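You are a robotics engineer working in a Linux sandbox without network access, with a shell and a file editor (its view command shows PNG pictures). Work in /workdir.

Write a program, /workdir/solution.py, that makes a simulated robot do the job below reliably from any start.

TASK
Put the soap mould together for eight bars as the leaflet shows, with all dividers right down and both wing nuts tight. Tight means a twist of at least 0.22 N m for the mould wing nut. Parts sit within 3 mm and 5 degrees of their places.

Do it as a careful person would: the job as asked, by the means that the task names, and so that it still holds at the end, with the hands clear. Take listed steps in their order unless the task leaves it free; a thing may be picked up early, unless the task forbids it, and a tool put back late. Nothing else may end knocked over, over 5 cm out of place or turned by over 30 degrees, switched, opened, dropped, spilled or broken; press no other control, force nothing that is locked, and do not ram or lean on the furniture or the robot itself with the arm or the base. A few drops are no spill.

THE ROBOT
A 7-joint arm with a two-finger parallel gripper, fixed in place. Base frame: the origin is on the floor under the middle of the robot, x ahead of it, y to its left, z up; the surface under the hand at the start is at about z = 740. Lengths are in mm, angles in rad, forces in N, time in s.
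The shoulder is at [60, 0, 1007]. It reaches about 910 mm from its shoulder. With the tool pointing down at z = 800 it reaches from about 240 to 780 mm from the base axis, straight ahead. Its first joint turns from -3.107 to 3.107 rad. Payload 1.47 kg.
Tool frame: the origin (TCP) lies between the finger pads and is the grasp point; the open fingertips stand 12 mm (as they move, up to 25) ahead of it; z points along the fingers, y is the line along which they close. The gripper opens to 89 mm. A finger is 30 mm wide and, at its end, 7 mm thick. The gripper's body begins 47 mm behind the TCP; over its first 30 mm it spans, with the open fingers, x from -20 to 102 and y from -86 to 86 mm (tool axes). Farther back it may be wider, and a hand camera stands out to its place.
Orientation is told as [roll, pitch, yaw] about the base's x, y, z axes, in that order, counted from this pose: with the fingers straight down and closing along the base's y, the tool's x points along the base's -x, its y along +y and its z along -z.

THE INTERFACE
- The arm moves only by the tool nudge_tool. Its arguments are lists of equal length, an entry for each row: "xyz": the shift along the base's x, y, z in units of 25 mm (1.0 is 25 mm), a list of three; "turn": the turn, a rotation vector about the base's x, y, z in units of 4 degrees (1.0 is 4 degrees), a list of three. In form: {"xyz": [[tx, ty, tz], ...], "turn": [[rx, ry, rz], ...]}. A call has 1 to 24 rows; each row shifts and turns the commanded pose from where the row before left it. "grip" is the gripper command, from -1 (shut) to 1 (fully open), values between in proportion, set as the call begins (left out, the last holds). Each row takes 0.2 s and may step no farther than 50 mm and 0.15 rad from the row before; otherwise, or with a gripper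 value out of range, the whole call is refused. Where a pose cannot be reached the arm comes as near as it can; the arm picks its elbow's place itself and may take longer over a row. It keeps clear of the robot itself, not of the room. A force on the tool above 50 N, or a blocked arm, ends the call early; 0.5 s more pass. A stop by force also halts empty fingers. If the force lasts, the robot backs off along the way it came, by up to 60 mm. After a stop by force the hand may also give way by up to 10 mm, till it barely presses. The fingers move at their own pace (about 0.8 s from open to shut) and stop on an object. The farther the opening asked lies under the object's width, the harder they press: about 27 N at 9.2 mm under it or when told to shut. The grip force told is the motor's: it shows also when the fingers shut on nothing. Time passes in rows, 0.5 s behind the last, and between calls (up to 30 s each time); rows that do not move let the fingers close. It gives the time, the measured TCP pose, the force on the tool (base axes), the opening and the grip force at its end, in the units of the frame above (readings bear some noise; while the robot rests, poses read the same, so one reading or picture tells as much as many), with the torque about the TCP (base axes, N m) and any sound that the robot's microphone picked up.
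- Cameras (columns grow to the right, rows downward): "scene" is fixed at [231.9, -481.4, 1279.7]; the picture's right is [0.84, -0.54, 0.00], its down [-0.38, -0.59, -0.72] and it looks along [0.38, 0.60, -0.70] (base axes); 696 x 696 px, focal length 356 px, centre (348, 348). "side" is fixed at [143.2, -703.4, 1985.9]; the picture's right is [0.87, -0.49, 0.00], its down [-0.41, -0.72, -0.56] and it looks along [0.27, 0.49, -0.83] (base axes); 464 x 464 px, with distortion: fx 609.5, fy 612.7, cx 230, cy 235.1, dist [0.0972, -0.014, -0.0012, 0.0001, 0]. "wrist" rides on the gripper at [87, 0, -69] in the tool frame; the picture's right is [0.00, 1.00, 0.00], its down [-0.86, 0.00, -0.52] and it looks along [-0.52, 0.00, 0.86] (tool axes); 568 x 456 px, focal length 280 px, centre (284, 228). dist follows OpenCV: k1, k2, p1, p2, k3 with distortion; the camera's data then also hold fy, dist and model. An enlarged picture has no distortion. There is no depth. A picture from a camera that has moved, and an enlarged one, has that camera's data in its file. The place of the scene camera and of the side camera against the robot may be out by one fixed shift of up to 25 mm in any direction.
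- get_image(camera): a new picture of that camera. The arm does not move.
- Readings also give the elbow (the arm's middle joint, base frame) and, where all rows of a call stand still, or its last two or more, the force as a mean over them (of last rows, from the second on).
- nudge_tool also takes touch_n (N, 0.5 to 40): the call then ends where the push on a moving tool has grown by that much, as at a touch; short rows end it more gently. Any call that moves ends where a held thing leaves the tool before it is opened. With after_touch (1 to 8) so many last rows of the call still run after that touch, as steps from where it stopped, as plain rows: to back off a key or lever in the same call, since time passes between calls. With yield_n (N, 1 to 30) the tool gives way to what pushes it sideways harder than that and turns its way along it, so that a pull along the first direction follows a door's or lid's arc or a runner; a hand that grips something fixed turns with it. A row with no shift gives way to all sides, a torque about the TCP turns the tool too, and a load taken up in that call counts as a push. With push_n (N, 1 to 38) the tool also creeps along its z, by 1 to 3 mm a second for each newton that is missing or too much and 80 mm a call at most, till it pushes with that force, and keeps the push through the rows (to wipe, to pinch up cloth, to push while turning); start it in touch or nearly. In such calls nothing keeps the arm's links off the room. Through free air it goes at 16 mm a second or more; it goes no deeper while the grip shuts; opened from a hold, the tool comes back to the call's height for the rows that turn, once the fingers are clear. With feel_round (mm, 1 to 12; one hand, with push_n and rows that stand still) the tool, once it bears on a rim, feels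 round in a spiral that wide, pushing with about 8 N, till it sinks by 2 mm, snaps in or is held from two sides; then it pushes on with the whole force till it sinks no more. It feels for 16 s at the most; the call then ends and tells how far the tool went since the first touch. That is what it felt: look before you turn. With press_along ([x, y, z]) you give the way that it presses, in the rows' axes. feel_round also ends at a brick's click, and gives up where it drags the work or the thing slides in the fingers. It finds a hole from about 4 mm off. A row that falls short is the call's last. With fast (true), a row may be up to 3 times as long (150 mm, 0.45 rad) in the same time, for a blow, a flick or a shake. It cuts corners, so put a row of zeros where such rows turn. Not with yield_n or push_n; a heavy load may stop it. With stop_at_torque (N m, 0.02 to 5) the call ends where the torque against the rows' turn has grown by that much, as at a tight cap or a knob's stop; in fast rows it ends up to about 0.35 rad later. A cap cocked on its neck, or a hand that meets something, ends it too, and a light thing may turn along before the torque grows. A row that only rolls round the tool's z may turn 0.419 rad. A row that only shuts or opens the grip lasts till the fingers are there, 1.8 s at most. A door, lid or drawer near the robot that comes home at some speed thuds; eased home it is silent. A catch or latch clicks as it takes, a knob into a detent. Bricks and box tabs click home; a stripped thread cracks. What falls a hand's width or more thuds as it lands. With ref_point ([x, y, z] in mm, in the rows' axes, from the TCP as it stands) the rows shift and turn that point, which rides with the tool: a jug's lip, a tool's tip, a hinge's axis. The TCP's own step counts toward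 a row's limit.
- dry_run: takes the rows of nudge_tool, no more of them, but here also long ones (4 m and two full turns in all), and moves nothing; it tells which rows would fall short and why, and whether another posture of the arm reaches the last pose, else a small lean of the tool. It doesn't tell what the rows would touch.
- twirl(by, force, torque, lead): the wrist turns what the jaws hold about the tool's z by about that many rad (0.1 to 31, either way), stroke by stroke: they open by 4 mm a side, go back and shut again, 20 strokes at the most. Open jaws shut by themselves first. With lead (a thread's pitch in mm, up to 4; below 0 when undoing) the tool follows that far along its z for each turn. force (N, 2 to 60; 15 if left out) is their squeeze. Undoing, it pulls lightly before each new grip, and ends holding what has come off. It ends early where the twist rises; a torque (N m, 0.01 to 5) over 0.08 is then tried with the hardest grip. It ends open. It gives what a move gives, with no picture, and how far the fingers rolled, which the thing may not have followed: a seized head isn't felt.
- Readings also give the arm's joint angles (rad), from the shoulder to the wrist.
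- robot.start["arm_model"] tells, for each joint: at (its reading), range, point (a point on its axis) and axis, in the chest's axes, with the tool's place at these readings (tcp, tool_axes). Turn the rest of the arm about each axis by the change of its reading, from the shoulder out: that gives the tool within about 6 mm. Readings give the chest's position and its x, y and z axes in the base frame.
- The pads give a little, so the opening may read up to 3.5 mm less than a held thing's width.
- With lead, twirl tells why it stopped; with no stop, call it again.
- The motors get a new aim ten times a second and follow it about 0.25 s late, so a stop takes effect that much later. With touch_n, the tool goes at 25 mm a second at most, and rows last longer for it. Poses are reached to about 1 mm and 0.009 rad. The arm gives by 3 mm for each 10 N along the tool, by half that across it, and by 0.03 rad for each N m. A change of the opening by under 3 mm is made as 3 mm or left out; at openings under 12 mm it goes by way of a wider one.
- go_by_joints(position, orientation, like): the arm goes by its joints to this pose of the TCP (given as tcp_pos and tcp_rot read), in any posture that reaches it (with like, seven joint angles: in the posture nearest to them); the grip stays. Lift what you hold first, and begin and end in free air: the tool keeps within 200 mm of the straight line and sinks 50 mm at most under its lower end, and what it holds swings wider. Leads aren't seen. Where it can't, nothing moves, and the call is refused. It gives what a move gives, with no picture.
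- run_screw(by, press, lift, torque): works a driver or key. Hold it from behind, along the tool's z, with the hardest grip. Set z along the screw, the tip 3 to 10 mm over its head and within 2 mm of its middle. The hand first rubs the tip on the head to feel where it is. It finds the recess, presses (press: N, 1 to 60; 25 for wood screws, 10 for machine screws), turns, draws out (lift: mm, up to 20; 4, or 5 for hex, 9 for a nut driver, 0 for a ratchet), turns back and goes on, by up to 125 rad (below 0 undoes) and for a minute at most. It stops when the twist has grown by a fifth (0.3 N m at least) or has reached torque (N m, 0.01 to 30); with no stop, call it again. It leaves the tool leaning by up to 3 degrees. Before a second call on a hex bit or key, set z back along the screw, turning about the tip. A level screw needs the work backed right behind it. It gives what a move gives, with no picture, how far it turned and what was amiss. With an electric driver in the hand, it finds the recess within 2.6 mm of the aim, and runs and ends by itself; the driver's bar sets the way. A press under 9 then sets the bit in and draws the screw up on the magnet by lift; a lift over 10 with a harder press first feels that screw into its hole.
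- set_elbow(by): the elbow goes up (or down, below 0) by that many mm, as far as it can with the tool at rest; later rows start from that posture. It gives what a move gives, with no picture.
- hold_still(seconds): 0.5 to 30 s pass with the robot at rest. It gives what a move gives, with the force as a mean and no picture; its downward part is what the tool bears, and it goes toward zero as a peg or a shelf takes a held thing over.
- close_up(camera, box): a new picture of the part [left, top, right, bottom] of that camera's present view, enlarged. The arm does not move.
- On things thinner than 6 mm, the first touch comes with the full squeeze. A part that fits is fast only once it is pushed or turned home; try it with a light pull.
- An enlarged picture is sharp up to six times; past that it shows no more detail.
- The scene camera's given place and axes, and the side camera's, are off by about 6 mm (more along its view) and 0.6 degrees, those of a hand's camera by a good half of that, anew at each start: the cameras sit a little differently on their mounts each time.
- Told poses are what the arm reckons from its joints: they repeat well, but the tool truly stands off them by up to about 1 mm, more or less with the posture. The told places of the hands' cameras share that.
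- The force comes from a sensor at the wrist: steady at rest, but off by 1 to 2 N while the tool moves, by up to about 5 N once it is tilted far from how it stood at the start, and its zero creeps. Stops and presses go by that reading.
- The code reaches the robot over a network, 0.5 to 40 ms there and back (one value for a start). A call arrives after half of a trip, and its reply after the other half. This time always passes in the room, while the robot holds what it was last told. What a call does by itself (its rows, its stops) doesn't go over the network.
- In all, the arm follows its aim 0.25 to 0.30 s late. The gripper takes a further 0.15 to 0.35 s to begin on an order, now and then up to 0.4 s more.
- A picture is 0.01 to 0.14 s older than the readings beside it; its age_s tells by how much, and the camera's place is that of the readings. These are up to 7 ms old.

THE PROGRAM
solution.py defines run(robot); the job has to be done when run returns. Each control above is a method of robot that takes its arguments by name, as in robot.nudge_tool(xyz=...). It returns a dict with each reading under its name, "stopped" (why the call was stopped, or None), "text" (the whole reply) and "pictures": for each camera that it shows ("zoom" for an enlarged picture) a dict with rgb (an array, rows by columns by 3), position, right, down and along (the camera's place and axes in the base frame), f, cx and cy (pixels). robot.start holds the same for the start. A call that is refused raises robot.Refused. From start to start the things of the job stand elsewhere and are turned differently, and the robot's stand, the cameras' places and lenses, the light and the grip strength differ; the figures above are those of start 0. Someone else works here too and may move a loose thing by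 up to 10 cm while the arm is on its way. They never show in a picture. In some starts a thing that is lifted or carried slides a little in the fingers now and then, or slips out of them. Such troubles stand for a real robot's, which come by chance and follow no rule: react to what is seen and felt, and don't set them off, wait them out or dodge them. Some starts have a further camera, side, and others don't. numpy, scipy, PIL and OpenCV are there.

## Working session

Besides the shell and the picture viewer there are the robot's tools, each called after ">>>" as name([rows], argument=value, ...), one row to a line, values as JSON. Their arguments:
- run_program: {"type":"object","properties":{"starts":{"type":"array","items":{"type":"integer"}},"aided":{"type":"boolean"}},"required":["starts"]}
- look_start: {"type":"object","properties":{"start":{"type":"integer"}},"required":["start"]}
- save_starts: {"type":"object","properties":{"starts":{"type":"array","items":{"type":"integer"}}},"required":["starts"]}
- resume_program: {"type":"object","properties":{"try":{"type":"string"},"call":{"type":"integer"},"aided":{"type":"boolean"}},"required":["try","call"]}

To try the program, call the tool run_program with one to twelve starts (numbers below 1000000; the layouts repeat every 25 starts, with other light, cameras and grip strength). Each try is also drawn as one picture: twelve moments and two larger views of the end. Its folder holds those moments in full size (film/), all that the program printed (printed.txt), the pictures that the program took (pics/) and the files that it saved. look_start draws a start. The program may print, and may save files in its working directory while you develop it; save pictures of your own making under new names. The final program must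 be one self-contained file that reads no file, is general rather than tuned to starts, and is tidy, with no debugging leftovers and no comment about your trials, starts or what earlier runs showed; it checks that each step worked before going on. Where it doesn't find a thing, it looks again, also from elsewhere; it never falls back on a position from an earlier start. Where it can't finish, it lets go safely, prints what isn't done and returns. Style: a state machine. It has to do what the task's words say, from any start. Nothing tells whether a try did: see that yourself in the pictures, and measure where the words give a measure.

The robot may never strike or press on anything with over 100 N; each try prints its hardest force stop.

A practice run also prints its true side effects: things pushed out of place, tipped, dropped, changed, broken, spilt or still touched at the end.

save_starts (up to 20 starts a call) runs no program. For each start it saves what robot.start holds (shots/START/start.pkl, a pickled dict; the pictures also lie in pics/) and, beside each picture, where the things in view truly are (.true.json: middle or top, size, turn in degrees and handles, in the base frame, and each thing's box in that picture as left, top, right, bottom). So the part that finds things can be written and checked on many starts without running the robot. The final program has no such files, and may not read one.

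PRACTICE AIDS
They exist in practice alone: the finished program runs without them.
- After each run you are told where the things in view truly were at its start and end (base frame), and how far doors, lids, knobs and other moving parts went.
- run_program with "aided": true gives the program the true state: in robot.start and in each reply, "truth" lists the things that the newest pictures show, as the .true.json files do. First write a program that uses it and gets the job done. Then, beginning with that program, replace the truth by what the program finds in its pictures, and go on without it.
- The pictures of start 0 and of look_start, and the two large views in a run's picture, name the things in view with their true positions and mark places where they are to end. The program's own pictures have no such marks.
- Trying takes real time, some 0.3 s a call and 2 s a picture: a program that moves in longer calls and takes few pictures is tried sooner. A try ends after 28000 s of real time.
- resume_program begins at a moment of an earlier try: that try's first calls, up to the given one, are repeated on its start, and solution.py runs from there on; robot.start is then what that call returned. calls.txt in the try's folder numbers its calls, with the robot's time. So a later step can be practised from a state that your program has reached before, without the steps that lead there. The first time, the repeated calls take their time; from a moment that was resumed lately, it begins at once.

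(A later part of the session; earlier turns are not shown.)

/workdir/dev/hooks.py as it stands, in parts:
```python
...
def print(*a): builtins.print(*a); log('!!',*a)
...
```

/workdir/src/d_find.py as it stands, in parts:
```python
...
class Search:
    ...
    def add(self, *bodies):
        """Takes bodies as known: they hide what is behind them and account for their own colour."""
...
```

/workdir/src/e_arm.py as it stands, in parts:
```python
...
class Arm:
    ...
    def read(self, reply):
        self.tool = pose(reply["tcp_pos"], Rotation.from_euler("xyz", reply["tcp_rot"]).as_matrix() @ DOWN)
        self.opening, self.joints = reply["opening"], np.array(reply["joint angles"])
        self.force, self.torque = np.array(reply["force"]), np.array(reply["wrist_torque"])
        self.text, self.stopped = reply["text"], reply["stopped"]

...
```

```bash
cd /workdir && cat src/d_nut.py src/f_plan.py
```

```text
# ---------------------------------------------------------------- the wing nuts in pictures

LYING = spin(EX * 93 * DEG)
NUT_ATTITUDES = (np.eye(4), LYING, LYING @ spin(EZ * 19 * DEG), LYING @ spin(-EZ * 19 * DEG), spin(EX * 125 * DEG))


def brass(view, grey, wooden):
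    """From 0 to 1, how surely each pixel is brass; `grey` is the table's colour, and `wooden` marks where wood is."""
    red, green, blue = np.moveaxis(cv2.GaussianBlur(view.rgb, (0, 0), 1.0) * (grey.mean() / grey), -1, 0)
    yellow = (green - blue - 0.5 * np.maximum(red - green, 0)) / (red + green + blue + 30)
    return ramp(yellow - 0.027 * wooden, 0.033, 0.063)


def set_down(frame, level):
    """The nut's pose, raised or lowered until it rests on the level."""
    return shift(z=level - apply(frame, np.concatenate(NUT_PIECES))[:, 2].min()) @ frame


class NutOutline:
    """Compares the outline of a nut at some pose with the brass in a few enlarged views."""
    SHRINK = 6

    def __init__(self, eye, views, grey, others):
        self.eye, self.views, self.targets, self.valid = eye, views, [], []
        for view in views:
            covered = outline_mask(eye, view, view.tool, finger_boxes(view.opening + 0.6))
            wooden = np.any([outline_mask(eye, view, body.frame, body.shape.bounds[None], 2)
                             for body in others if "wood" in body.shape.colour], axis=0)
            metal = brass(view, grey, wooden)
            glare = (metal < 0.9) & (view.rgb[..., 1] > 215)
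            self.valid.append(np.float32(~covered & ~glare))
            self.targets.append(self.coarse(metal * self.valid[-1]))

    def coarse(self, image):
        small = cv2.resize(image, None, fx=1 / self.SHRINK, fy=1 / self.SHRINK, interpolation=cv2.INTER_AREA)
        return cv2.GaussianBlur(small, (0, 0), 1.0)

    def drawn(self, nut):
        for view, valid in zip(self.views, self.valid):
            image = np.zeros(valid.shape, np.uint8)
            for piece in NUT_PIECES:
                pixels = self.eye.project(view, apply(view.frame_of(nut), piece)).clip(-4000, 4000)
                cv2.fillConvexPoly(image, cv2.convexHull(np.int32(np.round(16 * pixels))), 255, cv2.LINE_AA, 4)
            yield self.coarse(image * valid / 255)

    def agreement(self, nut):
        """The share that the drawn outline and the brass next to it have in common."""
        common = either = 1e-6
        for image, target in zip(self.drawn(nut), self.targets):
            target = target * cv2.dilate(np.uint8(image > 0.3), np.ones((13, 13), np.uint8))
            common, either = common + np.minimum(image, target).sum(), either + np.maximum(image, target).sum()
        return common / either * (either > 30)

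    def fit(self, nut, freedom, level=None):
        """Moves the nut onto the brass, within `freedom`; with `level` it stays at rest on that height."""
        start = nut.pose @ shift(*NUT.middle)

        def errors(change):
            nut.pose = nudged(start, change * freedom) @ shift(*-NUT.middle)
            if level is not None:
                nut.pose = set_down(nut.pose, level)
            return np.concatenate([0.5 * change] + [(image - target).ravel()
                                                    for image, target in zip(self.drawn(nut), self.targets)])

        def slopes(change):
            steps = np.diag(np.minimum(slack(0.25, 0.25, 0.25, 1.5, 1.5, 1.5) / freedom, 1))
            return np.array([(errors(change + step) - errors(change - step)) / (2 * step.sum()) for step in steps]).T

        errors(optimize.least_squares(errors, np.zeros(6), slopes, xtol=0.01, ftol=0.002, max_nfev=14).x)
        return self.agreement(nut)

    def search(self, nut, level):
        """Tries the nut in each way that it can rest, at the brass nearest to its last known place."""
        labels, count = ndimage.label(self.targets[0] > 0.5)
        blobs = [np.argwhere(labels == k + 1) for k in range(count)]
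        places = [self.eye.on_level(self.views[0], (blob.mean(axis=0)[::-1] + 0.5) * self.SHRINK, level + 8)
                  for blob in blobs if len(blob) > 25]
        if not places:
            return 0.0
        place = min(places, key=lambda point: norm(point - apply(nut.pose, NUT.middle)))
        trials = [max((Body(NUT, set_down(flat_pose(*place, yaw) @ attitude @ shift(*-NUT.middle), level))
                       for yaw in np.arange(0, 360, 15) * DEG), key=self.agreement) for attitude in NUT_ATTITUDES]
        shares = [self.fit(trial, slack(4, 4, 4, 5, 8, 8), level) for trial in trials]
        nut.pose = trials[int(np.argmax(shares))].pose
        return max(shares)


# ---------------------------------------------------------------- planning grasps

TABLE = Body(Shape("table", "grey", (30, 30, 30)), pose((0, 0, TABLE_Z)))
TABLE.shape.solids = box(-2000, 2000, -2000, 2000, -100, 0)[None]
REACH_MARGIN = 10.0
STANDOFF = 55.0
STEEPEST_LEAN = 66 * DEG


@dataclass(eq=False)
class Seat:
    """A place in the mould, in the frame of the base; a part meets it `entry` mm before it is home."""
    name: str
    shape: Shape
    pose: np.ndarray
    entry: float
    part: Body = None


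def mould_seats():
    """The seats in the order of the leaflet."""
    quarter, bar_top = math.pi / 2, WALL_HEIGHT + BAR_THICKNESS
    return ([Seat("a long side", SIDE, flat_pose(0, y, WALL_HEIGHT, yaw), GROOVE_DEPTH)
             for y, yaw in ((-GROOVE_Y, 0), (GROOVE_Y, math.pi))]
            + [Seat("a short end", END, flat_pose(x, 0, WALL_HEIGHT, yaw), WALL_HEIGHT)
               for x, yaw in ((-END_X, -quarter), (END_X, quarter))]
            + [Seat("the long divider", LONG_DIVIDER, flat_pose(0, 0, WALL_HEIGHT), WALL_HEIGHT)]
            + [Seat("a cross divider", CROSS_DIVIDER, flat_pose(x, 0, WALL_HEIGHT, quarter), WALL_HEIGHT)
               for x in CROSS_X]
            + [Seat("a clamp bar", BAR, flat_pose(x, 0, bar_top, quarter), STUD_HEIGHT - WALL_HEIGHT)
               for x in (-STUD_X, STUD_X)]
            + [Seat("a wing nut", NUT, flat_pose(x, 0, bar_top), STUD_HEIGHT - bar_top) for x in (-STUD_X, STUD_X)])


def separation(frame, solids, other_frame, other_solids):
    """A lower bound on the distance between two sets of boxes; below zero where they overlap."""
    own, other = frame[:3, :3].T, other_frame[:3, :3].T
    crossed = np.cross(own[:, None], other[None]).reshape(-1, 3)
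    axes = np.r_[own, other, unit(crossed[norm(crossed) > 0.05])]
    (middle, half), (other_middle, other_half) = (
        (apply(f, boxes.mean(axis=1)) @ axes.T, (boxes[:, 1] - boxes[:, 0]) / 2 @ np.abs(axes @ f[:3, :3]).T)
        for f, boxes in ((frame, solids), (other_frame, other_solids)))
    return (np.abs(middle[:, None] - other_middle) - half[:, None] - other_half).max(axis=2).min()


def clearance(frame, solids, bodies):
    return min((separation(frame, solids, body.frame, body.shape.solids) for body in bodies), default=math.inf)


def hand_clearance(tool, opening, bodies):
    return clearance(tool, np.r_[finger_boxes(opening), HAND_BOXES], bodies)


def strain(arm, tool, rise):
    """How awkward it is for the arm to work at each pose, behind it and `rise` mm above it; infinite where it cannot."""
    lean, (bend, twist) = np.arctan2(norm(tool[..., :2, 2]), -tool[..., 2, 2]), arm.wrist(tool)
    spare = np.min([arm.spare_reach(tool), arm.spare_reach(shift(z=rise) @ tool),
                    arm.spare_reach(tool @ shift(z=-STANDOFF)) + 6], axis=0)
    twist = np.abs(twist)
    cost = (np.maximum(30 - spare, 0) / 10 + np.maximum(twist - 2.6, 0) * 12 + 0.1 * twist
            + np.maximum(0.4 - bend, 0) * 12 + np.maximum(lean - 48 * DEG, 0) / (4 * DEG)
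            + np.maximum(EASY_STRETCH - arm.stretch(tool @ shift(z=-STANDOFF)), 0) / 8)
    for missed in arm.out_of_reach:
        off = tool - missed
        cost = cost + 15 * (norm(off[..., :2, 3]) < 60) * (norm(norm(off[..., :3, :3])) < 0.6)
    possible = (lean < STEEPEST_LEAN) & (spare > REACH_MARGIN) & (bend > LEAST_BEND) & (twist < MOST_TWIST)
    return np.where(possible, cost, math.inf)[()]


def cheapest(options, surcharge):
    """Of (cost, option) pairs the option that is cheapest once a surcharge, dear to work out, is added."""
    best = math.inf, None
    for cost, option in sorted(options, key=lambda pair: pair[0]):
        if cost >= best[0]:
            break
        best = min(best, (cost + surcharge(option), option), key=lambda pair: pair[0])
    return best[1]


@dataclass(eq=False)
class Grasp:
    """The tool's pose in the part's frame as the fingers close, and once they have drawn the part square.

    The part is thought of as turned by `symmetry` first. Only some grasps can bring it into a seat.
    """
    closing: np.ndarray
    holding: np.ndarray
    width: float
    play: float
    depth: float
    cost: float
    symmetry: np.ndarray
    for_seating: bool = False

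    @property
    def opening(self):
        return self.width + 2 * self.play

    def crowding(self, tool, around):
        """The cost of what is near the hand at this pose of the tool, on its way there and as the fingers close."""
        room = hand_clearance(tool, self.opening, around)
        for back, opening in ((STANDOFF, self.opening), (0, self.width + 1)):
            if room > 1:
                room = min(room, hand_clearance(tool @ shift(z=-back), opening, around))
        return max(0.0, 5 - room) / 2 if room > 1 else math.inf


def grasp_from_above(width, offset, depth, yaw, pitch, roll, play, cost):
    tip = (offset, 0, 15.5 * abs(math.sin(pitch)) - depth)
    closing, holding = (pose(tip, tool_axes(yaw, pitch, lean)) @ shift(z=-fingertip_reach(width)) for lean in (roll, 0))
    cost += abs(pitch) / (6 * DEG) + abs(roll) / (4 * DEG) + (7 - play) / 2
    return Grasp(closing, holding, width, play, depth, cost, np.eye(4))


@functools.cache
def seating_grasps(shape):
    """Ways to hold a part by its faces so that it can go into the mould with an end or a notch in the camera's view.

    The offsets count away from the camera's side.
    """
    offsets = {SIDE: (0, -25, 25, -50, 50, -75, 75), LONG_DIVIDER: (-20, -35, 0, 25, -60, 50),
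               BAR: (0, -20, 20, -40, 40)}.get(shape, (22, 17, 28, 11, -24, -32))
    depths = (11, 16) if shape is BAR else (28, 21)
    rolls = (0, -8, 8, -16, 16) if shape is BAR else (0,)
    grasps = [grasp_from_above(shape.size[1], -offset * math.cos(yaw), depth, yaw, pitch * DEG, roll * DEG, play,
                               0.7 * rank + 3 * (depth != depths[0]))
              for (rank, offset), depth, yaw, pitch, roll, play in itertools.product(
                  enumerate(offsets), depths, (0, math.pi), (0, 8, -8, 16, -16, 24, 32, 40, 48), rolls, (7, 3.5))]
    return [replace(grasp, symmetry=turn, for_seating=True) for grasp in grasps for turn in symmetries(shape)]


@functools.cache
def shifting_grasps(shape):
    """Ways to hold a part from any of its four long faces, only to set it down in another way; deep ones are best."""
    result = []
    for quarters in range(4):
        stance = turned_over(shape, EX, quarters * math.pi / 2)
        length, width, height = np.abs(stance[:3, :3] @ shape.size)
        top = stance @ shift(*shape.middle + EZ * height / 2)
        if shape is BAR and quarters % 2:
            top, width = shift(z=(width - BAR_THICKNESS) / 2) @ top, BAR_THICKNESS
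        depths = (26, 14) if height > 30 else (max(height + 7, 16), height - 1.2, max(height / 2, 7))
        for offset, yaw, pitch, depth, play in itertools.product(
                (0, -0.15, 0.15, -0.3, 0.3), (0, math.pi), (0, -12, 12, -28, 28, -45, 45), depths, (7, 3.5)):
            grasp = grasp_from_above(width, offset * length, depth, yaw, pitch * DEG, 0, play,
                                     abs(offset) * length / 15 + np.interp(depth, (3, 13, 21), (10, 2.5, 0)))
            result.append(replace(grasp, closing=top @ grasp.closing, holding=top @ grasp.holding))
    return [grasp for grasp in result if separation(grasp.closing, HAND_BOXES, np.eye(4), shape.hull) > 3]


@dataclass(eq=False)
class Plan:
    """Takes the part with this grasp into a seat, or else through some poses to rest."""
    part: Body
    grasp: Grasp
    seat: Seat = None
    rest: list = None
    regrips: int = 0


def table_spots(arm, things):
    """Places within easy reach and not far beyond the racks, which stand well inside the table's edges."""
    sideways = [thing.middle[1] for thing in things if thing.shape in (BASE, LONG_RACK, SHORT_RACK)]
    spots = [np.r_[arm.shoulder[:2] + distance * np.array([math.cos(bearing), math.sin(bearing)]), TABLE_Z]
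             for bearing in np.arange(-56, 57, 7) * DEG for distance in (330, 400, 470, 540, 610)]
    return [spot for spot in spots if spot[0] > 340 and min(sideways) - 200 < spot[1] < max(sideways) + 200]


def free_spots(arm, things, count):
    """The places that have the most room round them."""
    relief = Relief(things)
    room = ndimage.distance_transform_edt(relief.heights <= TABLE_Z + 1) * relief.CELL
    return sorted(table_spots(arm, things), key=lambda spot: -room[tuple(relief.cell_of(spot))])[:count]


def resting(frame, shape, level):
    """The pose raised or lowered until the shape rests on the level."""
    return shift(z=level - apply(frame, corners(shape.bounds))[:, 2].min()) @ frame


def plan_standing(arm, shape, grasp, things):
    """The tool's pose that stands a held board on a free spot near by."""
    around, options = [thing for thing in things if thing is not TABLE], []
    for spot, yaw in itertools.product(free_spots(arm, things, 14), np.arange(12) * math.pi / 6):
        rest = resting(flat_pose(*spot, yaw), shape, TABLE_Z)
        tool, room = rest @ grasp.holding, clearance(rest, shape.solids, around)
        options.append((strain(arm, tool, 100) + max(0.0, 40 - room) / 2 + gap(tool, arm.aim)[0] / 150
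                        + abs(arm.heading(tool) - arm.heading(arm.aim)), tool))
    tool = cheapest(options, lambda option: grasp.crowding(option, around))
    if tool is None:
        raise Trouble("there is no room to stand the %s on the table" % shape.name)
    return tool


def propping(shape, slot, width):
    """Poses in which a divider, set into a wide slot, leans more and more until the pegs hold it."""
    half = shape.size[1] / 2
    most = math.atan((width - 1.65 * half) / PEG_HEIGHT)
    for lean in np.linspace(most / 2, most, 10):
        yield slot @ shift(y=PEG_HEIGHT / 2 * math.tan(lean), z=half * math.sin(lean)) @ spin(EX * lean)


def rests(arm, shape, things):
    """Free ways to leave a part, each with its cost and its poses: upright, on end or flat.

    A divider is too thin to stand, so it is propped in a wide slot of a rack: on end at a row of pegs, or upright.
    """
    quarter, to_middle = math.pi / 2, shift(*-shape.middle)
    attitudes = [(spin(EX * side * quarter), 0) for side in (-1, 1)]
    if shape not in DIVIDERS:
        attitudes += [(spin(EY * side * quarter), 3) for side in (-1, 1)] + [(np.eye(4), 0)]
    others = [thing for thing in things if thing is not TABLE]
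    for (rank, spot), (attitude, cost), yaw in itertools.product(
            enumerate(free_spots(arm, things, 10)), attitudes, np.arange(8) * math.pi / 4):
        frame = resting(flat_pose(*spot, arm.bearing(spot) + yaw) @ attitude @ to_middle, shape, TABLE_Z)
        if clearance(frame, shape.bounds[None], others) > 25:
            yield cost + rank / 4, [frame]
    racks = [thing for thing in others if thing.shape in WIDE_SLOTS and shape in DIVIDERS]
    for rack, row, side, lean, edge in itertools.product(racks, (-1, 0, 1), (-1, 1), (0, 2), (0, 2)):
        x, y, width = WIDE_SLOTS[rack.shape]
        slot = rack.pose @ flat_pose(row * x, side * y, 0, lean * quarter)
        for end in (-1, 1) if row else (0,) * int(shape.size[0] > 2 * x + 30):
            stance = shift(z=shape.size[0 if end else 2] / 2) @ spin(EZ * edge * quarter) @ spin(EY * end * quarter)
            frames = [foot @ stance @ to_middle for foot in propping(shape, slot, width)]
            if min(clearance(frames[k], shape.bounds[None], set(others) - {rack}) for k in (0, -1)) > 12:
                yield 3 + (15 - width) / 2, frames


class Planner:
    """Finds the easiest series of moves that brings a part into a seat, by way of rests where it is taken anew.

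    `costs` tells what each grasp costs at each stop: the parts as they lie, then the rests, then the seats.
    What crowds the hand is dear to work out, and is added only for the moves that come into question.
    """
    MOVE_COST = 10.0

    def __init__(self, arm, base, parts, seats, things, grasps, stops=()):
        self.arm, self.parts, self.seats, self.things, self.grasps = arm, parts, seats, things, grasps
        self.rests = [frames for _, frames in stops]
        self.fees = np.r_[[math.inf] * len(parts), [cost + self.MOVE_COST for cost, _ in stops], [0.0] * len(seats)]
        closing, holding, turns = (np.array([getattr(grasp, name) for grasp in grasps])
                                   for name in ("closing", "holding", "symmetry"))
        self.tools = ([(part.frame, turns @ closing) for part in parts]
                      + [(frames[-1], turned) for turned in [turns @ holding] for frames in self.rests]
                      + [(shift(z=1.5) @ base.pose @ seat.pose, holding) for seat in seats])
        hands = np.array([np.r_[finger_boxes(grasp.width), HAND_BOXES] for grasp in grasps])
        middles, halves = hands.mean(axis=2), (hands[:, :, 1] - hands[:, :, 0]) / 2
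        self.costs = np.full((len(self.tools), len(grasps)), math.inf, np.float32)
        rises = [40] * (len(parts) + len(stops)) + [seat.entry + 10 for seat in seats]
        firsts = [None] * len(parts) + [frames[0] if frames[1:] else None for frames in self.rests] + [None] * len(seats)
        for costs, (frame, held), rise, first in zip(self.costs, self.tools, rises, firsts):
            up = frame[2] @ held
            lowest = up[:, 3] + np.min(dot(middles, up[:, None, :3]) - dot(halves, np.abs(up[:, None, :3])), axis=1)
            open_to = (lowest > TABLE_Z + 1) & (up[:, 2] < -math.cos(STEEPEST_LEAN))
            costs[open_to] = np.max([strain(arm, at @ held[open_to], rise) for at in (frame, first) if at is not None], axis=0)
        self.costs[-len(seats):, [not grasp.for_seating for grasp in grasps]] = math.inf
        self.checked = np.zeros(self.costs.shape, bool)

    def shun(self, tools):
        """Makes it dear to take a part with the tool near to one of these poses."""
        for (costs, (frame, held)), tool in itertools.product(zip(self.costs, self.tools[:len(self.parts)]), tools):
            off = inv(tool) @ frame @ held
            costs += 8 * (norm(off[:, :3, 3]) < 12) * (np.abs(off[:, 1, 1]) > 0.9)

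    def keep_hold(self):
        """Starts from the last grasp, with which the hand holds the part already."""
        self.costs[0], self.checked[0] = math.inf, True
        self.costs[0, -1] = 0

    def check(self, stop, grasp):
        """Adds the cost of crowding; gives what it has added."""
        if self.checked[stop, grasp]:
            return 0.0
        frame, held = self.tools[stop]
        moved = self.parts if len(self.parts) == 1 else self.parts[stop:stop + 1]
        extra = self.grasps[grasp].crowding(frame @ held[grasp], set(self.things) - {TABLE, *moved})
        self.costs[stop, grasp] += extra
        self.checked[stop, grasp] = True
        return extra

    def series(self):
        """The cheapest moves as far as the costs are known, as (stop, grasp, next stop); empty if there are none."""
        seated = np.arange(len(self.costs)) >= len(self.costs) - len(self.seats)
        left, own, moves = np.where(seated, 0, math.inf), np.float32([grasp.cost for grasp in self.grasps]), []
        for _ in range(4 if self.rests else 1):
            setting = self.costs + np.float32(left + self.fees)[:, None]
            taking = self.costs + (own + setting.min(axis=0))
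            left = np.where(seated, 0, taking.min(axis=1))
        first = setting[:-len(self.seats)] if self.rests else setting
        taking[:len(self.parts)] = self.costs[:len(self.parts)] + own + first.min(axis=0)
        stop = taking[:len(self.parts)].min(axis=1).argmin()
        while not seated[stop] and taking[stop].min() < math.inf:
            grasp = taking[stop].argmin()
            moves.append((stop, grasp, (setting if moves else first)[:, grasp].argmin()))
            stop = moves[-1][2]
        return moves

    def first_move(self):
        """The plan for the first move of the best series, or None."""
        if self.rests:
            for grasp in np.flatnonzero(self.costs[0] < math.inf):
                self.check(0, grasp)
        for _ in range(300 if self.rests else self.costs.size):
            moves = self.series()
            if not moves:
                break
            extra = sum(self.check(stop, grasp) for start, grasp, end in moves for stop in (start, end))
            if extra <= (2 if self.rests else 0):
                start, grasp, end = moves[0]
                plan = Plan(self.parts[start], self.grasps[grasp])
                if len(moves) > 1:
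                    return replace(plan, rest=[frame @ plan.grasp.symmetry for frame in self.rests[end - len(self.parts)]])
                return replace(plan, seat=self.seats[end - len(self.costs)])
        return None


def plan_seating(arm, base, parts, seats, things, shunned=()):
    """The easiest way to bring one of the parts straight into one of the seats, or None."""
    planner = Planner(arm, base, parts, seats, things, seating_grasps(seats[0].shape))
    planner.shun(shunned)
    return planner.first_move()


def plan_shifting(arm, base, part, seats, things, shunned=(), used=(), held=None):
    """A way to set the part down so that it can be seated in the end, or None; it may be `held` already.

    A rest is dearer for each time that it has been `used` for this step.
    """
    shape, around = part.shape, [thing for thing in things if thing is not part]
    grasps = seating_grasps(shape) + shifting_grasps(shape)
    grasps += [replace(held, symmetry=np.eye(4), for_seating=False)] if held else []
    stops = [(cost + 4 * sum(norm(apply(frames[-1], shape.middle) - place) < 10 for place in used), frames)
             for cost, frames in rests(arm, shape, around)]
    planner = Planner(arm, base, [part], seats, around, grasps, stops)
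    planner.shun(shunned)
    if held:
        planner.keep_hold()
    return planner.first_move()


@dataclass(eq=False)
class Slide:
    """Moves a part through level shifts, with the shut fingertips pressed on it at this pose of the tool."""
    part: Body
    tool: np.ndarray
    way: list


def fingertips_on(spot, axes):
    """The tool's pose at which the shut fingertips, turned by `axes`, come down on the spot."""
    tool = pose(spot - fingertip_reach(0) * axes[:, 2], axes)
    return shift(z=spot[2] - apply(tool, corners(finger_boxes(0)[0]))[:, 2].min()) @ tool


def shortest_ways(tolls, start):
    """Over a grid with a toll for each cell: the length of the best way to each cell, and a function for its cells."""
    strides = norm(np.moveaxis(np.mgrid[-1:2, -1:2], 0, -1))
    lengths = np.full(tolls.shape, math.inf)
    lengths[start] = 0
    for _ in range(len(tolls)):
        lengths = np.minimum(lengths, ndimage.grey_erosion(lengths, structure=-strides) + tolls)
    padded = np.pad(lengths, 1, constant_values=math.inf)

    def way_to(cell):
        if cell == start:
            return []
        near = padded[cell[0]:cell[0] + 3, cell[1]:cell[1] + 3] + np.where(strides, strides, math.inf)
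        return way_to(tuple(np.add(cell, np.unravel_index(near.argmin(), (3, 3))) - 1)) + [cell]
    return lengths, way_to


def plan_sliding(arm, part, things, used):
    """The slide that gives the hand the most room round the part, away from the places `used` before; or None."""
    around, spots = [thing for thing in things if thing not in (part, TABLE)], np.array(table_spots(arm, things))
    points = apply(part.frame, np.concatenate(NUT_PIECES) if part.shape is NUT else skin(part.shape.bounds[None], 8))
    top = np.r_[part.middle[:2], points[norm((points - part.middle)[:, :2]) < 16, 2].max()]
    relief, level = Relief(around), points[:, 2].min()
    room = np.min([ndimage.distance_transform_edt(relief.heights < level + height) * relief.CELL - berth
                   for height, berth in ((6, 0), (45, 40))], axis=0)
    shifts, here = np.moveaxis(np.mgrid[-240:241:6, -240:241:6, 0:1], 0, -1), (40, 40)
    cells = tuple(np.moveaxis(relief.cell_of(points + shifts), -1, 0))
    buried = np.sum(ndimage.minimum_filter(relief.heights, 3)[cells] > points[:, 2] + 4, axis=-1)
    gaps = np.minimum(room[cells], 30)
    outside = np.maximum(norm((top + shifts - spots)[..., :2]).min(axis=-1) - 45, 0)
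    tolls = np.where((buried <= buried[here]) & (outside <= outside[here] + 50), (30 - gaps.min(axis=-1)) / 100, math.inf)
    tolls += np.mean(relief.heights[cells] > points[:, 2] + 4, axis=-1) * 20
    lengths, way_to = shortest_ways(tolls, here)
    costs = (lengths / 6 + outside / 2 - gaps.min(axis=-1) - gaps.mean(axis=-1)
             + 15 * np.sum(norm((top + shifts - np.array(used))[..., :2]) < 30, axis=-1))
    costs[here] = math.inf
    ends = [tuple(cell) for cell in np.argwhere((costs == ndimage.minimum_filter(costs, 5)) & (costs < math.inf))]

    def awkwardness(tool):
        return strain(arm, tool, 30) if hand_clearance(tool, 0, around) > 1 else math.inf

    tools = [(abs(aside) / 4 + abs(pitch) / 10 + awkwardness(tool), tool) for heading, pitch, aside in itertools.product(
        np.arange(-150, 151, 30) * DEG, (0, -20, 20, 40), (0, -9, 9))
        for axes in [tool_axes(arm.bearing(top) + heading, pitch * DEG)]
        for tool in [fingertips_on(top + aside * unit(axes[:, 0] * (1, 1, 0)), axes)]]
    options = [(cost + costs[end], Slide(part, tool, [shifts[cell][0] for cell in way_to(end)]))
               for end in ends for cost, tool in sorted(tools, key=lambda pair: pair[0])[:15]]
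    return cheapest(options, lambda slide: max(awkwardness(shift(*step) @ slide.tool) for step in slide.way[::-3]))
```

```bash
cd /workdir && cat src/f_plan_nut.py src/g_bench.py
```

```text
# ---------------------------------------------------------------- planning for the wing nuts

STAND_UP_PITCH = 63 * DEG


@dataclass
class NutGrasp:
    """How a nut is taken, and whether it can be screwed on that way or has to be set down again."""
    tool: np.ndarray
    width: float
    for_screwing: bool
    play: float = 5.0

    @property
    def opening(self):
        return self.width + 2 * self.play


def stands(frame):
    return frame[2, 2] > math.cos(12 * DEG)


def nut_grasps(frame):
    """Ways to take a nut from where it rests, with their cost."""
    level = apply(frame, np.concatenate(NUT_PIECES))[:, 2].min()
    holds = [(EX, TIP_HEIGHT, WING_SPAN), (EY, 5.0, 2 * HUB_RADIUS) if stands(frame) else (EZ, NUT.middle[2], NUT.size[2])]
    for (across, height, width), flip, pitch, roll, aside in itertools.product(
            holds, (-1, 1), (0, -3, -10, 10, -20, 20, -30, 30), (0, -7, 7), (0, -7, 7, -11, 11, -14, 14)):
        closing, point = frame[:3, :3] @ across, apply(frame, (0, 0, height))
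        flat, droop = closing * (1, 1, 0), max(0.0, width / 2 * abs(closing[2]) - 1.3) * (across is EX)
        if norm(flat) < 0.88:
            continue
        width *= norm(flat) if across is EX else 1
        axes = tool_axes(math.atan2(flat[1], flat[0]) + flip * math.pi / 2, pitch * DEG, roll * DEG)
        axes = rot(0.07 * np.cross(flat, closing)) @ axes
        for_screwing = across is EY and pitch == roll == aside == 0
        for_tipping = across is EX and aside == -7 and pitch <= 0 and axes[:, 0] @ frame[:3, 2] > 0.7
        cost = 0 if for_screwing or for_tipping else 8 + abs(aside) / 2
        tool = pose(point - axes @ (aside, 0, fingertip_reach(width)), axes)
        lowest = apply(tool, corners(box(-15.5, 15.5, -width / 2 - 7, width / 2 + 7, 0, fingertip_reach(width))))
        depth = (lowest[:, 2].min() - level) / -axes[2, 2]
        if depth - droop > 1.8:
            cost += abs(pitch + 2) / 6 + abs(roll) / 4 + max(0.0, 4 - depth + droop)
            for play in (5.0, 2.5):
                yield cost + 5 - play, NutGrasp(tool @ shift(z=depth), width, for_screwing, play)


def plan_nut_grasp(arm, nut, things, shunned, like=None):
    """The best way to take the nut, or None; a way `like` an earlier one is preferred. Each miss asks for more room."""
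    around, options = [thing for thing in things if thing not in (nut, TABLE)], []
    for cost, grasp in nut_grasps(nut.pose):
        cost += 6 * sum(distance < 6 and angle < 8 * DEG for distance, angle in (gap(grasp.tool, tool) for tool in shunned))
        options.append((cost + strain(arm, grasp.tool, 40) + (0 if like is None else gap(like, grasp.tool)[1] / 3), grasp))
    for cost, grasp in sorted(options, key=lambda option: option[0]):
        if cost < math.inf and min(hand_clearance(shift(z=rise) @ grasp.tool, grasp.opening, around)
                                   for rise in (2.5, 30)) > 1.5 + 2 * len(shunned):
            return grasp
    return None


def plan_nut_rest(arm, nut, things):
    """The tool's pose that sets the held nut down on a free spot: tipped up onto its hub, or level."""
    around = [thing for thing in things if thing not in (nut, TABLE)]
    here, hub_stands_out, options = arm.aim @ nut.pose, nut.pose[0, 3] < -16, []
    for spot, heading in itertools.product(table_spots(arm, things), np.arange(-105, 106, 15) * DEG):
        axes = tool_axes(arm.bearing(spot) + heading)
        if hub_stands_out and tool_axes(0, STAND_UP_PITCH)[2] @ nut.pose[:3, 2] > math.cos(36 * DEG) > here[2, 2]:
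            axes = axes @ rot(EY * STAND_UP_PITCH)
        else:
            axis = axes @ nut.pose[:3, 2]
            wanted = EZ if here[2, 2] > 0.7 else unit(axis * (1, 1, 0))
            axes = rot(unit(np.cross(axis, wanted)) * math.acos(min(axis @ wanted, 1))) @ axes
        tool = set_down(pose(spot, axes @ nut.pose[:3, :3]), TABLE_Z) @ inv(nut.pose)
        options.append((strain(arm, tool, 40) + norm(spot[:2] - here[:2, 3]) / 150 + abs(norm(spot[:2]) - 540) / 150
                        + abs(heading - arm.heading(arm.aim)) / 3, tool))

    def crowding(tool):
        room = min(hand_clearance(tool, 60, around), clearance(tool @ nut.pose, NUT.solids, around) - 30)
        return max(0, 50 - room) / 10 if room > 10 else math.inf
    return cheapest(options, crowding)


# ---------------------------------------------------------------- what is known of the table

WORK_AREA = ((190, -690), (900, 700))
SURVEY_SPOTS = ((-52, 480), (-34, 630), (-17, 400), (0, 630), (17, 400), (34, 630), (52, 480))
TALLEST_PART = TABLE_Z + RACK_FLOOR + SIDE.size[2]
PARTS = ((BAR, 2), (SIDE, 2), (END, 2), (LONG_DIVIDER, 1), (CROSS_DIVIDER, 3))

FIXED = np.full(6, 1e-6)
ON_TABLE = slack(3, 3, 0.4, 0.08, 0.08, 1)
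IN_SEAT = slack(0.6, 0.6, 0.2, 0.3, 0.05, 0.3)
AT_REST = slack(4, 3, 3, 2, 1.5, 1.5)
LEVEL_IN_FINGERS = slack(0.5, 0.1, 0.001, 0.1, 0.001, 0.1)


def in_fingers(part):
    """How a held part can shift: in the plane of the pads, not across it."""
    across = np.abs(part.pose[1, :3])
    return np.r_[0.1 + 2 * (1 - across), (0.1 + 1.5 * across) * DEG]


def where_seen(part):
    """The freedom of a part seen before: one that stands or lies level keeps its height."""
    up = np.abs(part.pose[2, :3])
    if up.max() < math.cos(1.2 * DEG):
        return AT_REST
    return np.r_[0.3 + 4 * (1 - up), (0.4 + 1.5 * up) * DEG]


class Bench:
    """The things on the table as far as they are known, and the ways to look at them and to move among them."""

    def __init__(self, robot):
        self.arm = Arm(robot)
        self.eye = Eye(robot.start["pictures"]["wrist"], self.arm.tool)
        self.lens = View(robot.start["pictures"]["wrist"], self.arm.tool, self.arm.opening)
        self.grey = self.lens.grey()
        self.base, self.fixtures, self.loose, self.seats = None, [TABLE], [], mould_seats()

    @property
    def placed(self):
        return [seat.part for seat in self.seats if seat.part]

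    @property
    def boards(self):
        return [part for part in self.placed if part.shape is not NUT]

    @property
    def unsecured(self):
        """The boards that could come out of the mould: a clamp bar keeps in all that is under it."""
        return [part for part in self.boards if part.shape is BAR] or self.boards

    @property
    def things(self):
        return [thing for thing in self.fixtures + [self.base] + self.placed + self.loose if thing and not thing.held]

    @property
    def load(self):
        return next((part for part in self.loose if part.held), None)

    def others(self, *bodies):
        return [thing for thing in self.things if thing is not TABLE and thing not in bodies]

    # -- moving

    def lifted_clear(self, tool, openings, margin):
        """The tool's pose, raised as far as the hand needs to be clear of all things at each of these openings."""
        points = apply(tool, np.concatenate([hand_skin(opening) for opening in openings]))
        return shift(z=max(0.0, np.max(Relief(self.others(), margin).under(points) - points[:, 2]))) @ tool

    def set_fingers(self, opening):
        """Opens or shuts the empty hand, after rising as far as the fingers need for that."""
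        arm = self.arm
        raised = self.lifted_clear(arm.aim, np.linspace(arm.opening, opening, 4), 6)
        if gap(raised, arm.aim)[0] > 1:
            arm.line(arm.eased(arm.polar(raised), 2), step=12)
        arm.grip(opening)

    def go(self, target, margin=10.0):
        """Takes the hand and its load to the pose, over everything on the way and where possible not over the mould."""
        arm, load = self.arm, self.load
        if gap(arm.aim, target)[0] > 100:
            arm.ease_joints()
        points = hand_skin(arm.opening)
        if load:
            points = np.r_[points, apply(load.pose, skin(load.shape.hull))]
        relief, options = Relief(self.others(), margin), []
        floor = TABLE_Z if gap(arm.aim, target)[0] < 40 else TALLEST_PART
        for detour, distances in enumerate(((340, 560), (300, 300), (400, 400), (500, 500), (600, 600))):
            way = arm.route(target, 0, distances)
            poses = [tool for start, stop in zip(way, way[1:] + [target]) for tool in arm.between(start, stop, 10, 0.06)]
            height = max(tool[2, 3] + np.max(np.maximum(relief.under(at), floor) + margin - at[:, 2])
                         for tool in poses for at in [apply(tool, points)])
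            inside = np.abs(apply(inv(self.base.pose), [tool[:3, 3] for tool in poses])) if load else np.ones((1, 3))
            exposure = np.sum(np.all(inside[:, :2] < (END_X + 10, GROOVE_Y + 20), axis=1)) if load else 0
            options.append((height + 4 * exposure + 0.3 * len(poses) + 5 * (detour > 0), height, distances))
        _, height, distances = min(options)
        arm.travel(arm.route(target, height, distances), target)

    def go_to_take(self, target):
        """Takes the empty hand to the pose in an easy posture: with a load, the arm may find no way to unwind."""
        self.go(target)
        if self.arm.ease_joints():
            self.go(target)

    def overhead(self, point, height):
        """The tool's pose at which the camera, at this height, looks down on the point as steeply as the wrist allows."""
        arm, mount = self.arm, self.eye.mount
        for pitch in np.linspace(CAMERA_TILT, 0, 8):
            axes = tool_axes(arm.bearing(point), pitch)
            sight = axes @ mount[:3, 2]
            camera = np.r_[point[:2], TABLE_Z] + sight * (height - TABLE_Z) / sight[2]
            values = arm.polar(pose(camera - axes @ mount[:3, 3], axes))
            values[1] = max(values[1], 290)
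            if arm.wrist(arm.from_polar(values))[0] > 0.3 and arm.stretch(arm.from_polar(values)) > EASY_STRETCH:
                break
        return arm.eased(arm.polar(self.lifted_clear(arm.eased(values), [arm.opening], 12)))

    # -- looking

    def view_from(self, tool):
        self.go(tool)
        return self.arm.look()

    def scan_table(self, mirrored=False):
        """Views of the whole table; mirrored, the near and the far viewpoints change places."""
        spots = [self.arm.shoulder + (1030 - distance if mirrored else distance) * rot(EZ * bearing * DEG)[:, 0]
                 for bearing, distance in SURVEY_SPOTS]
        views = [self.view_from(self.overhead(spot, 1170)) for spot in spots]
        self.grey = np.median([view.grey() for view in views], axis=0)
        return views

    def scan_round(self, point, height=1090.0):
        """Views of the surroundings of a point from four sides."""
        turn = rot(EZ * self.arm.bearing(point))
        return [self.view_from(self.overhead(point + turn @ (out, aside, 0), height))
                for out, aside in ((-90, -70), (50, -90), (70, 70), (-70, 90))]

    def close_view(self, body, span=64.0):
        """An enlarged picture round a small thing, some `span` mm high."""
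        arm, lens = self.arm, self.lens
        frame = arm.tool @ body.pose if body.held else body.frame
        point = apply(inv(arm.tool @ self.eye.mount) @ frame, body.shape.middle)
        half = min(max(span * lens.f / point[2], lens.height / 6), lens.height) / 2
        half = np.array([half * lens.width / lens.height, half])
        middle = np.clip(lens.pixels(point), half, (lens.width, lens.height) - half)
        return arm.look(np.r_[middle - half, middle + half])

    def outline(self, views):
        return NutOutline(self.eye, views, self.grey, self.things)

    def find(self, search, shape, attitudes, area, tries=1):
        """The part of this shape that the views bear out best, or None."""
        found = []
        for attitude in attitudes:
            frames = []
            for score, frame in search.rectangles(shape, attitude, area):
                if len(frames) < tries and score > 0.25 and all(
                        norm(apply(frame, shape.middle) - apply(other, shape.middle)) > 12 for other in frames):
                    frames.append(frame)
                    turns = [np.eye(4)] + [turned_over(shape, axis) for axis in (np.eye(3) if attitude.spans[0] else [EZ])]
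                    part, freedom = Body(shape, frame), AT_REST if attitude.spans[0] else slack(3, 2, 1, 0.3, 1, 1)
                    match = self.eye.best_fit(search.views, part, [frame @ turn for turn in turns], freedom,
                                              search.known, (3, 2, 1.5))
                    if match.convincing and match.seen > 70 * bool(attitude.spans[0]) and self.has_room(part):
                        found.append((score + match.share, part))
        return max(found, key=lambda entry: entry[0], default=(0, None))[1]

    def has_room(self, part):
        """Whether the part can be where it seems to be: not in the table, the mould's boards or a thing of its colour."""
        alike = [thing for thing in self.others(part) if thing.shape.colour.endswith(part.shape.colour)]
        return clearance(part.frame, part.shape.solids, [TABLE] + self.boards + alike) > -5

    def find_in_seat(self, views, shape):
        """Looks for a board that has slid into an empty seat, wholly or in part."""
        for seat in self.seats:
            if seat.shape is shape and not seat.part:
                part, home = Body(shape, np.eye(4)), self.base.pose @ seat.pose
                starts = [home @ shift(z=height) for height in np.arange(0, seat.entry + 1, 8)]
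                match = self.eye.best_fit(views, part, starts, slack(1, 1.5, 4, 0.5, 3, 1), self.things, (3, 2, 1.2, 0.8))
                if match.seen > 40 and match.share > 0.8 and self.has_room(part):
                    return part
        return None

    def find_base(self, views):
        """The pose of the base, or None."""
        level = TABLE_Z + BASE_HEIGHT
        known = [thing for thing in self.fixtures + self.loose if thing is not TABLE]
        candidates = Search(self.eye, views, known).rectangles(BASE, Attitude(np.eye(3), (level, level)), WORK_AREA)
        base = Body(BASE, candidates[0][1])
        match = self.eye.fit(views, {base: ON_TABLE * 3}, known, (8, 5, 4, 3))[base]
        return flat_pose(*base.pose[:2, 3], level, yaw_of(base.pose)) if match.share > 0.4 else None

    def calibrate(self, views):
        """Fits the camera's seat on the hand to the fingers and to views of the bare base; tells whether they then agree."""
        free = {self.base: slack(10, 10, 0.1, 0.02, 0.02, 2)}
        self.eye.fit(views, free, (), (18, 15, 12, 9, 7, 5, 3, 2, 1.2), slack(4, 4, 4, 0.5, 0.5, 0.5))
        self.arm.grip(0)
        self.eye.centre_on_fingers(self.arm.look())
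        matches = self.eye.fit(views, free, (), (2, 1.2, 0.8), slack(4, 0.05, 4, 0.5, 0.5, 0.5))
        return matches[self.base].share > 0.87

    def find_parts(self, views):
        """Finds the leaflet, the racks and the parts as they are laid out."""
        search, upright = Search(self.eye, views, [self.base]), np.eye(3)
        frame = search.leaflet(((680, -500), (1100, 500)))
        if frame is not None:
            self.fixtures.append(Body(LEAFLET, frame))
            search.add(self.fixtures[-1])
        for shape, count in PARTS:
            top = TABLE_Z + shape.size[2]
            heights = {BAR: (top, top), SIDE: (top, top + RACK_FLOOR)}.get(shape, (top + RACK_FLOOR,) * 2)
            for _ in range(count):
                part = self.find(search, shape, [Attitude(upright, heights, (0, 0.04 * (shape is SIDE), math.pi))], WORK_AREA, 2)
                if part:
                    self.loose.append(part)
                    search.add(part)
        self.loose += [Body(NUT, pose(place - NUT.middle)) for _, place in search.brass_spots(WORK_AREA)[:2]]
        for rack, shapes in ((LONG_RACK, [LONG_DIVIDER]), (SHORT_RACK, [END, CROSS_DIVIDER])):
            boards = [part.pose for part in self.loose if part.shape in shapes]
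            if boards:
                place = np.median([board[:2, 3] for board in boards], axis=0)
                self.fixtures.append(Body(rack, flat_pose(*place, TABLE_Z + RACK_FLOOR, yaw_of(boards[0]))))

    def find_stray(self, views, shape, area):
        """Looks for a part that may rest in any way, on the table or on other things."""
        search = Search(self.eye, views, self.others())
        if shape is NUT:
            taken = [thing.middle for thing in self.things if thing.shape is NUT]
            return next((Body(NUT, pose(place - NUT.middle)) for _, place in search.brass_spots(area)
                         if all(norm((place - other)[:2]) > 18 for other in taken)), None)
        attitudes = []
        for face, rise, spans in ((rot(EX * math.pi / 2), 110, (1.1, 1.1)), (np.eye(3), 95, (0.6, 1.1)),
                                  (rot(EY * math.pi / 2), 35, (0.5, 0.5))):
            top = TABLE_Z + abs(face[2] @ shape.size)
            attitudes += [Attitude(face, (top, top + min(rise, 75)), (0.02, 0.02, math.pi)),
                          Attitude(face, (0.8 * top + 0.2 * TABLE_Z, top + rise), (*spans, math.pi))]
        part = self.find_in_seat(views, shape)
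        if not part:
            part = self.find(search, shape, attitudes, area, 3)
            if part:
                self.refit(views, part, (3, 2, 1.5, 1))
        return part

    def refit(self, views, part, reaches):
        """Fits a loose board to the views and gives the match; one that is about flat on the table is taken to be so."""
        starts = [part.pose @ turned_over(part.shape, EX, roll * DEG) for roll in (0, -10, 10, -20, 20)]
        match = self.eye.best_fit(views, part, starts, AT_REST, self.things, reaches)
        normal = part.pose[:3, 1] * np.sign(part.pose[2, 1])
        flat = resting(shift(*part.middle) @ spin(np.cross(normal, EZ)) @ shift(*-part.middle) @ part.pose, part.shape, TABLE_Z)
        if normal[2] > 0.99 and norm(apply(flat - part.pose, corners(part.shape.bounds))).max() < 2.5:
            part.pose = flat
        return match

    def sight_loose(self, views, part, starts, reaches):
        """Fits a loose board where it was seen, or else farther along its length, and gives the match."""
        match = self.eye.best_fit(views, part, starts, where_seen(part), self.things, reaches)
        if 0.3 < match.share < 0.9:
            pushed = Body(part.shape, part.pose)
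            starts = [part.pose @ shift(side * along) for along in range(6, 43, 6) for side in (-1, 1)]
            other = self.eye.best_fit(views, pushed, starts, where_seen(part), self.others(part), reaches)
            if other.share > match.share + 0.06 and other.ends > match.ends + 2:
                part.pose, match = pushed.pose, other
        return match

    def sight_mould(self, views=None):
        """Fits the mould and a held board to a new picture, or to these; gives the matches."""
        views, load = views or [self.arm.look()], self.load
        held = {load: FIXED} if load and load.shape is not NUT else {}
        clear = dict.fromkeys(held, LEVEL_IN_FINGERS) if load and load.shape.colour != "wood" else held
        before = {body: body.pose for body in [self.base, *self.boards, *held]}
        self.eye.fit(views, {self.base: ON_TABLE, **dict.fromkeys(self.boards, FIXED), **held}, self.things, (4, 2.5, 1.5))
        matches = self.eye.fit(views, {self.base: ON_TABLE, **dict.fromkeys(self.boards, IN_SEAT), **clear},
                               self.things, (1.2, 0.8, 0.6))
        for body, match in matches.items():
            if match.belied:
                body.pose = before[body]
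        return matches

    def mould_match(self, matches):
        """The match of the base and the boards in it, taken as one."""
        own = [matches[body] for body in [self.base] + self.boards]
        return Match(sum(match.seen for match in own), sum(match.found for match in own))

    def mould_stands(self):
        matches = self.sight_mould()
        return self.mould_match(matches).share > 0.6 and not any(
            matches[part].doubtful if part.shape is SIDE else matches[part].belied for part in self.unsecured)

    def sides_stand(self, lean):
        """Whether a picture shows that neither long side is pushed outwards by more than this at its top."""
        view = self.arm.look()
        for part in self.placed[:2]:
            side = Body(SIDE, part.frame)
            match = self.eye.best_fit([view], side, [part.frame @ shift(y=-out) for out in (0, 3, 6)],
                                      slack(1, 2, 0.3, 0.1, 0.05, 0.1), self.others(part) + [self.load], (2.5, 1.5, 0.8))
            if match.convincing and change_between(part.frame, side.pose)[1] < -lean:
                return False
        return True

    def sight_load(self):
        """Fits the held board to a picture and gives the match; a poor fit leaves its pose as it was."""
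        load, before = self.load, self.load.pose
        match = self.eye.fit([self.arm.look()], {load: in_fingers(load)}, self.things, (3, 1.5, 0.8))[load]
        if not match.convincing:
            load.pose = before
        return match
```

```bash
cd /workdir && cat src/[a-y]_*.py > /tmp/final.py && python3 - <<'E'
import ast,re,collections
s=open('/tmp/final.py').read()
t=ast.parse(s)
names=collections.Counter(re.findall(r'[A-Za-z_]\w*', s))
defs=set()
for n in ast.walk(t):
    if isinstance(n,(ast.FunctionDef,ast.ClassDef)): defs.add(n.name)
    if isinstance(n,ast.Name) and isinstance(n.ctx,ast.Store): defs.add(n.id)
    if isinstance(n,ast.Attribute) and isinstance(n.ctx,ast.Store): defs.add(n.attr)
    if isinstance(n,ast.arg): defs.add(n.arg)
    if isinstance(n,(ast.Import,ast.ImportFrom)):
        for a in n.names: defs.add(a.asname or a.name)
print([d for d in defs if names[d]<2])
# unused locals / args
for f in ast.walk(t):
    if isinstance(f,ast.FunctionDef):
        st=set();ld=set()
        for n in ast.walk(f):
            if isinstance(n,ast.Name):
                (st if isinstance(n.ctx,ast.Store) else ld).add(n.id)
            if isinstance(n,ast.arg): st.add(n.arg)
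        u=st-ld-{'_','self'}
        if u: print(f.name,u)
L=[(len(l),i+1) for i,l in enumerate(s.split('\n')) if len(l)>120]
print(len(L), sorted(L)[::-1])
E
python3 -m pyflakes /tmp/final.py 2>&1 | head; cat mk
```

```text
[]
shun {'costs'}
31 [(129, 1765), (128, 1801), (127, 2205), (127, 1322), (126, 1041), (125, 1746), (124, 1522), (124, 409), (123, 1823), (123, 1712), (123, 1523), (123, 1496), (123, 1379), (123, 640), (123, 580), (123, 405), (122, 2568), (122, 2132), (122, 2076), (122, 1731), (122, 1721), (122, 1658), (122, 1452), (121, 2019), (121, 1847), (121, 1797), (121, 1642), (121, 1463), (121, 1317), (121, 1122), (121, 605)]
python3.13: No module named pyflakes
#!/bin/sh
cd /workdir; cat src/[a-y]_*.py dev/hooks.py "$@" > solution.py; python3 -m py_compile solution.py
```

```bash
cd /workdir && for f in src/*.py; do awk -v f=$f 'length>120{print f":"NR":"$0}' $f; done
```

```text
src/c_fit.py:158:        """Shifts the camera's seat sideways until the shut fingers stand where the view shows them, between like edges."""
src/c_fit.py:162:        patch = np.log(cv2.GaussianBlur(view.rgb.sum(axis=2), (0, 0), 0.8) + 60)[int(row) - 8:int(row) + 20, left:left + 81]
src/d_find.py:49:                tops = 2000 - first_hit(np.dstack([places, np.full(places.shape[:2], 2000)]), -EZ, body.frame, solid[None])
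src/d_find.py:74:        self.depths = [np.where(outline_mask(eye, view, view.tool, np.r_[finger_boxes(view.opening), HAND_BOXES[:1]], 3),
src/d_find.py:109:            total, count = total + shown * (values[..., 2] + own_colour * (values[..., 1] - values[..., 2])), count + shown
src/e_arm.py:243:        self.strive(self.from_polar(np.array([bearing, 300 if distance > 420 else 600, max(height, 1100), heading, 0, 0, 0])))
src/f_plan.py:55:    """How awkward it is for the arm to work at each pose, behind it and `rise` mm above it; infinite where it cannot."""
src/f_plan.py:250:        firsts = [None] * len(parts) + [frames[0] if frames[1:] else None for frames in self.rests] + [None] * len(seats)
src/f_plan.py:255:            costs[open_to] = np.max([strain(arm, at @ held[open_to], rise) for at in (frame, first) if at is not None], axis=0)
src/f_plan.py:312:                    return replace(plan, rest=[frame @ plan.grasp.symmetry for frame in self.rests[end - len(self.parts)]])
src/f_plan.py:385:    tolls = np.where((buried <= buried[here]) & (outside <= outside[here] + 50), (30 - gaps.min(axis=-1)) / 100, math.inf)
src/f_plan.py:396:    tools = [(abs(aside) / 4 + abs(pitch) / 10 + awkwardness(tool), tool) for heading, pitch, aside in itertools.product(
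src/f_plan_nut.py:26:    holds = [(EX, TIP_HEIGHT, WING_SPAN), (EY, 5.0, 2 * HUB_RADIUS) if stands(frame) else (EZ, NUT.middle[2], NUT.size[2])]
src/f_plan_nut.py:52:        cost += 6 * sum(distance < 6 and angle < 8 * DEG for distance, angle in (gap(grasp.tool, tool) for tool in shunned))
src/f_plan_nut.py:53:        options.append((cost + strain(arm, grasp.tool, 40) + (0 if like is None else gap(like, grasp.tool)[1] / 3), grasp))
src/g_bench.py:90:            poses = [tool for start, stop in zip(way, way[1:] + [target]) for tool in arm.between(start, stop, 10, 0.06)]
src/g_bench.py:106:        """The tool's pose at which the camera, at this height, looks down on the point as steeply as the wrist allows."""
src/g_bench.py:160:                    turns = [np.eye(4)] + [turned_over(shape, axis) for axis in (np.eye(3) if attitude.spans[0] else [EZ])]
src/g_bench.py:169:        """Whether the part can be where it seems to be: not in the table, the mould's boards or a thing of its colour."""
src/g_bench.py:179:                match = self.eye.best_fit(views, part, starts, slack(1, 1.5, 4, 0.5, 3, 1), self.things, (3, 2, 1.2, 0.8))
src/g_bench.py:194:        """Fits the camera's seat on the hand to the fingers and to views of the bare base; tells whether they then agree."""
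src/g_bench.py:213:                part = self.find(search, shape, [Attitude(upright, heights, (0, 0.04 * (shape is SIDE), math.pi))], WORK_AREA, 2)
src/g_bench.py:245:        """Fits a loose board to the views and gives the match; one that is about flat on the table is taken to be so."""
src/g_bench.py:249:        flat = resting(shift(*part.middle) @ spin(np.cross(normal, EZ)) @ shift(*-part.middle) @ part.pose, part.shape, TABLE_Z)
src/g_bench.py:271:        self.eye.fit(views, {self.base: ON_TABLE, **dict.fromkeys(self.boards, FIXED), **held}, self.things, (4, 2.5, 1.5))
src/g_bench.py:295:                                      slack(1, 2, 0.3, 0.1, 0.05, 0.1), self.others(part) + [self.load], (2.5, 1.5, 0.8))
src/h_job.py:159:        if not arm.line(target @ shift(z=1.5 * (grasp.depth < 4)), step=4, touch_n=5) and gap(arm.tool, target)[0] > 2.5:
src/h_job.py:216:        """Stands a part that may have slid on the table to take it anew; a divider stays between the fingers for that."""
src/h_job.py:272:        if arm.follow([blend(start, stop, share) for share in np.linspace(0.1, 1, 10)], touch_n=2.5, stop_at_torque=0.14):
src/h_job.py:345:        arm.line(*(arm.eased(arm.polar(arm.aim @ shift(z=-back)), least) for back, least in ((20, 2), (STANDOFF, 8))), step=10)
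src/h_job.py:708:        self.go(pose(self.axis + (0, 0, 60), tool_axes(arm.bearing(self.axis) - 60 * DEG - 20 * DEG * (self.effort % 3))))
```

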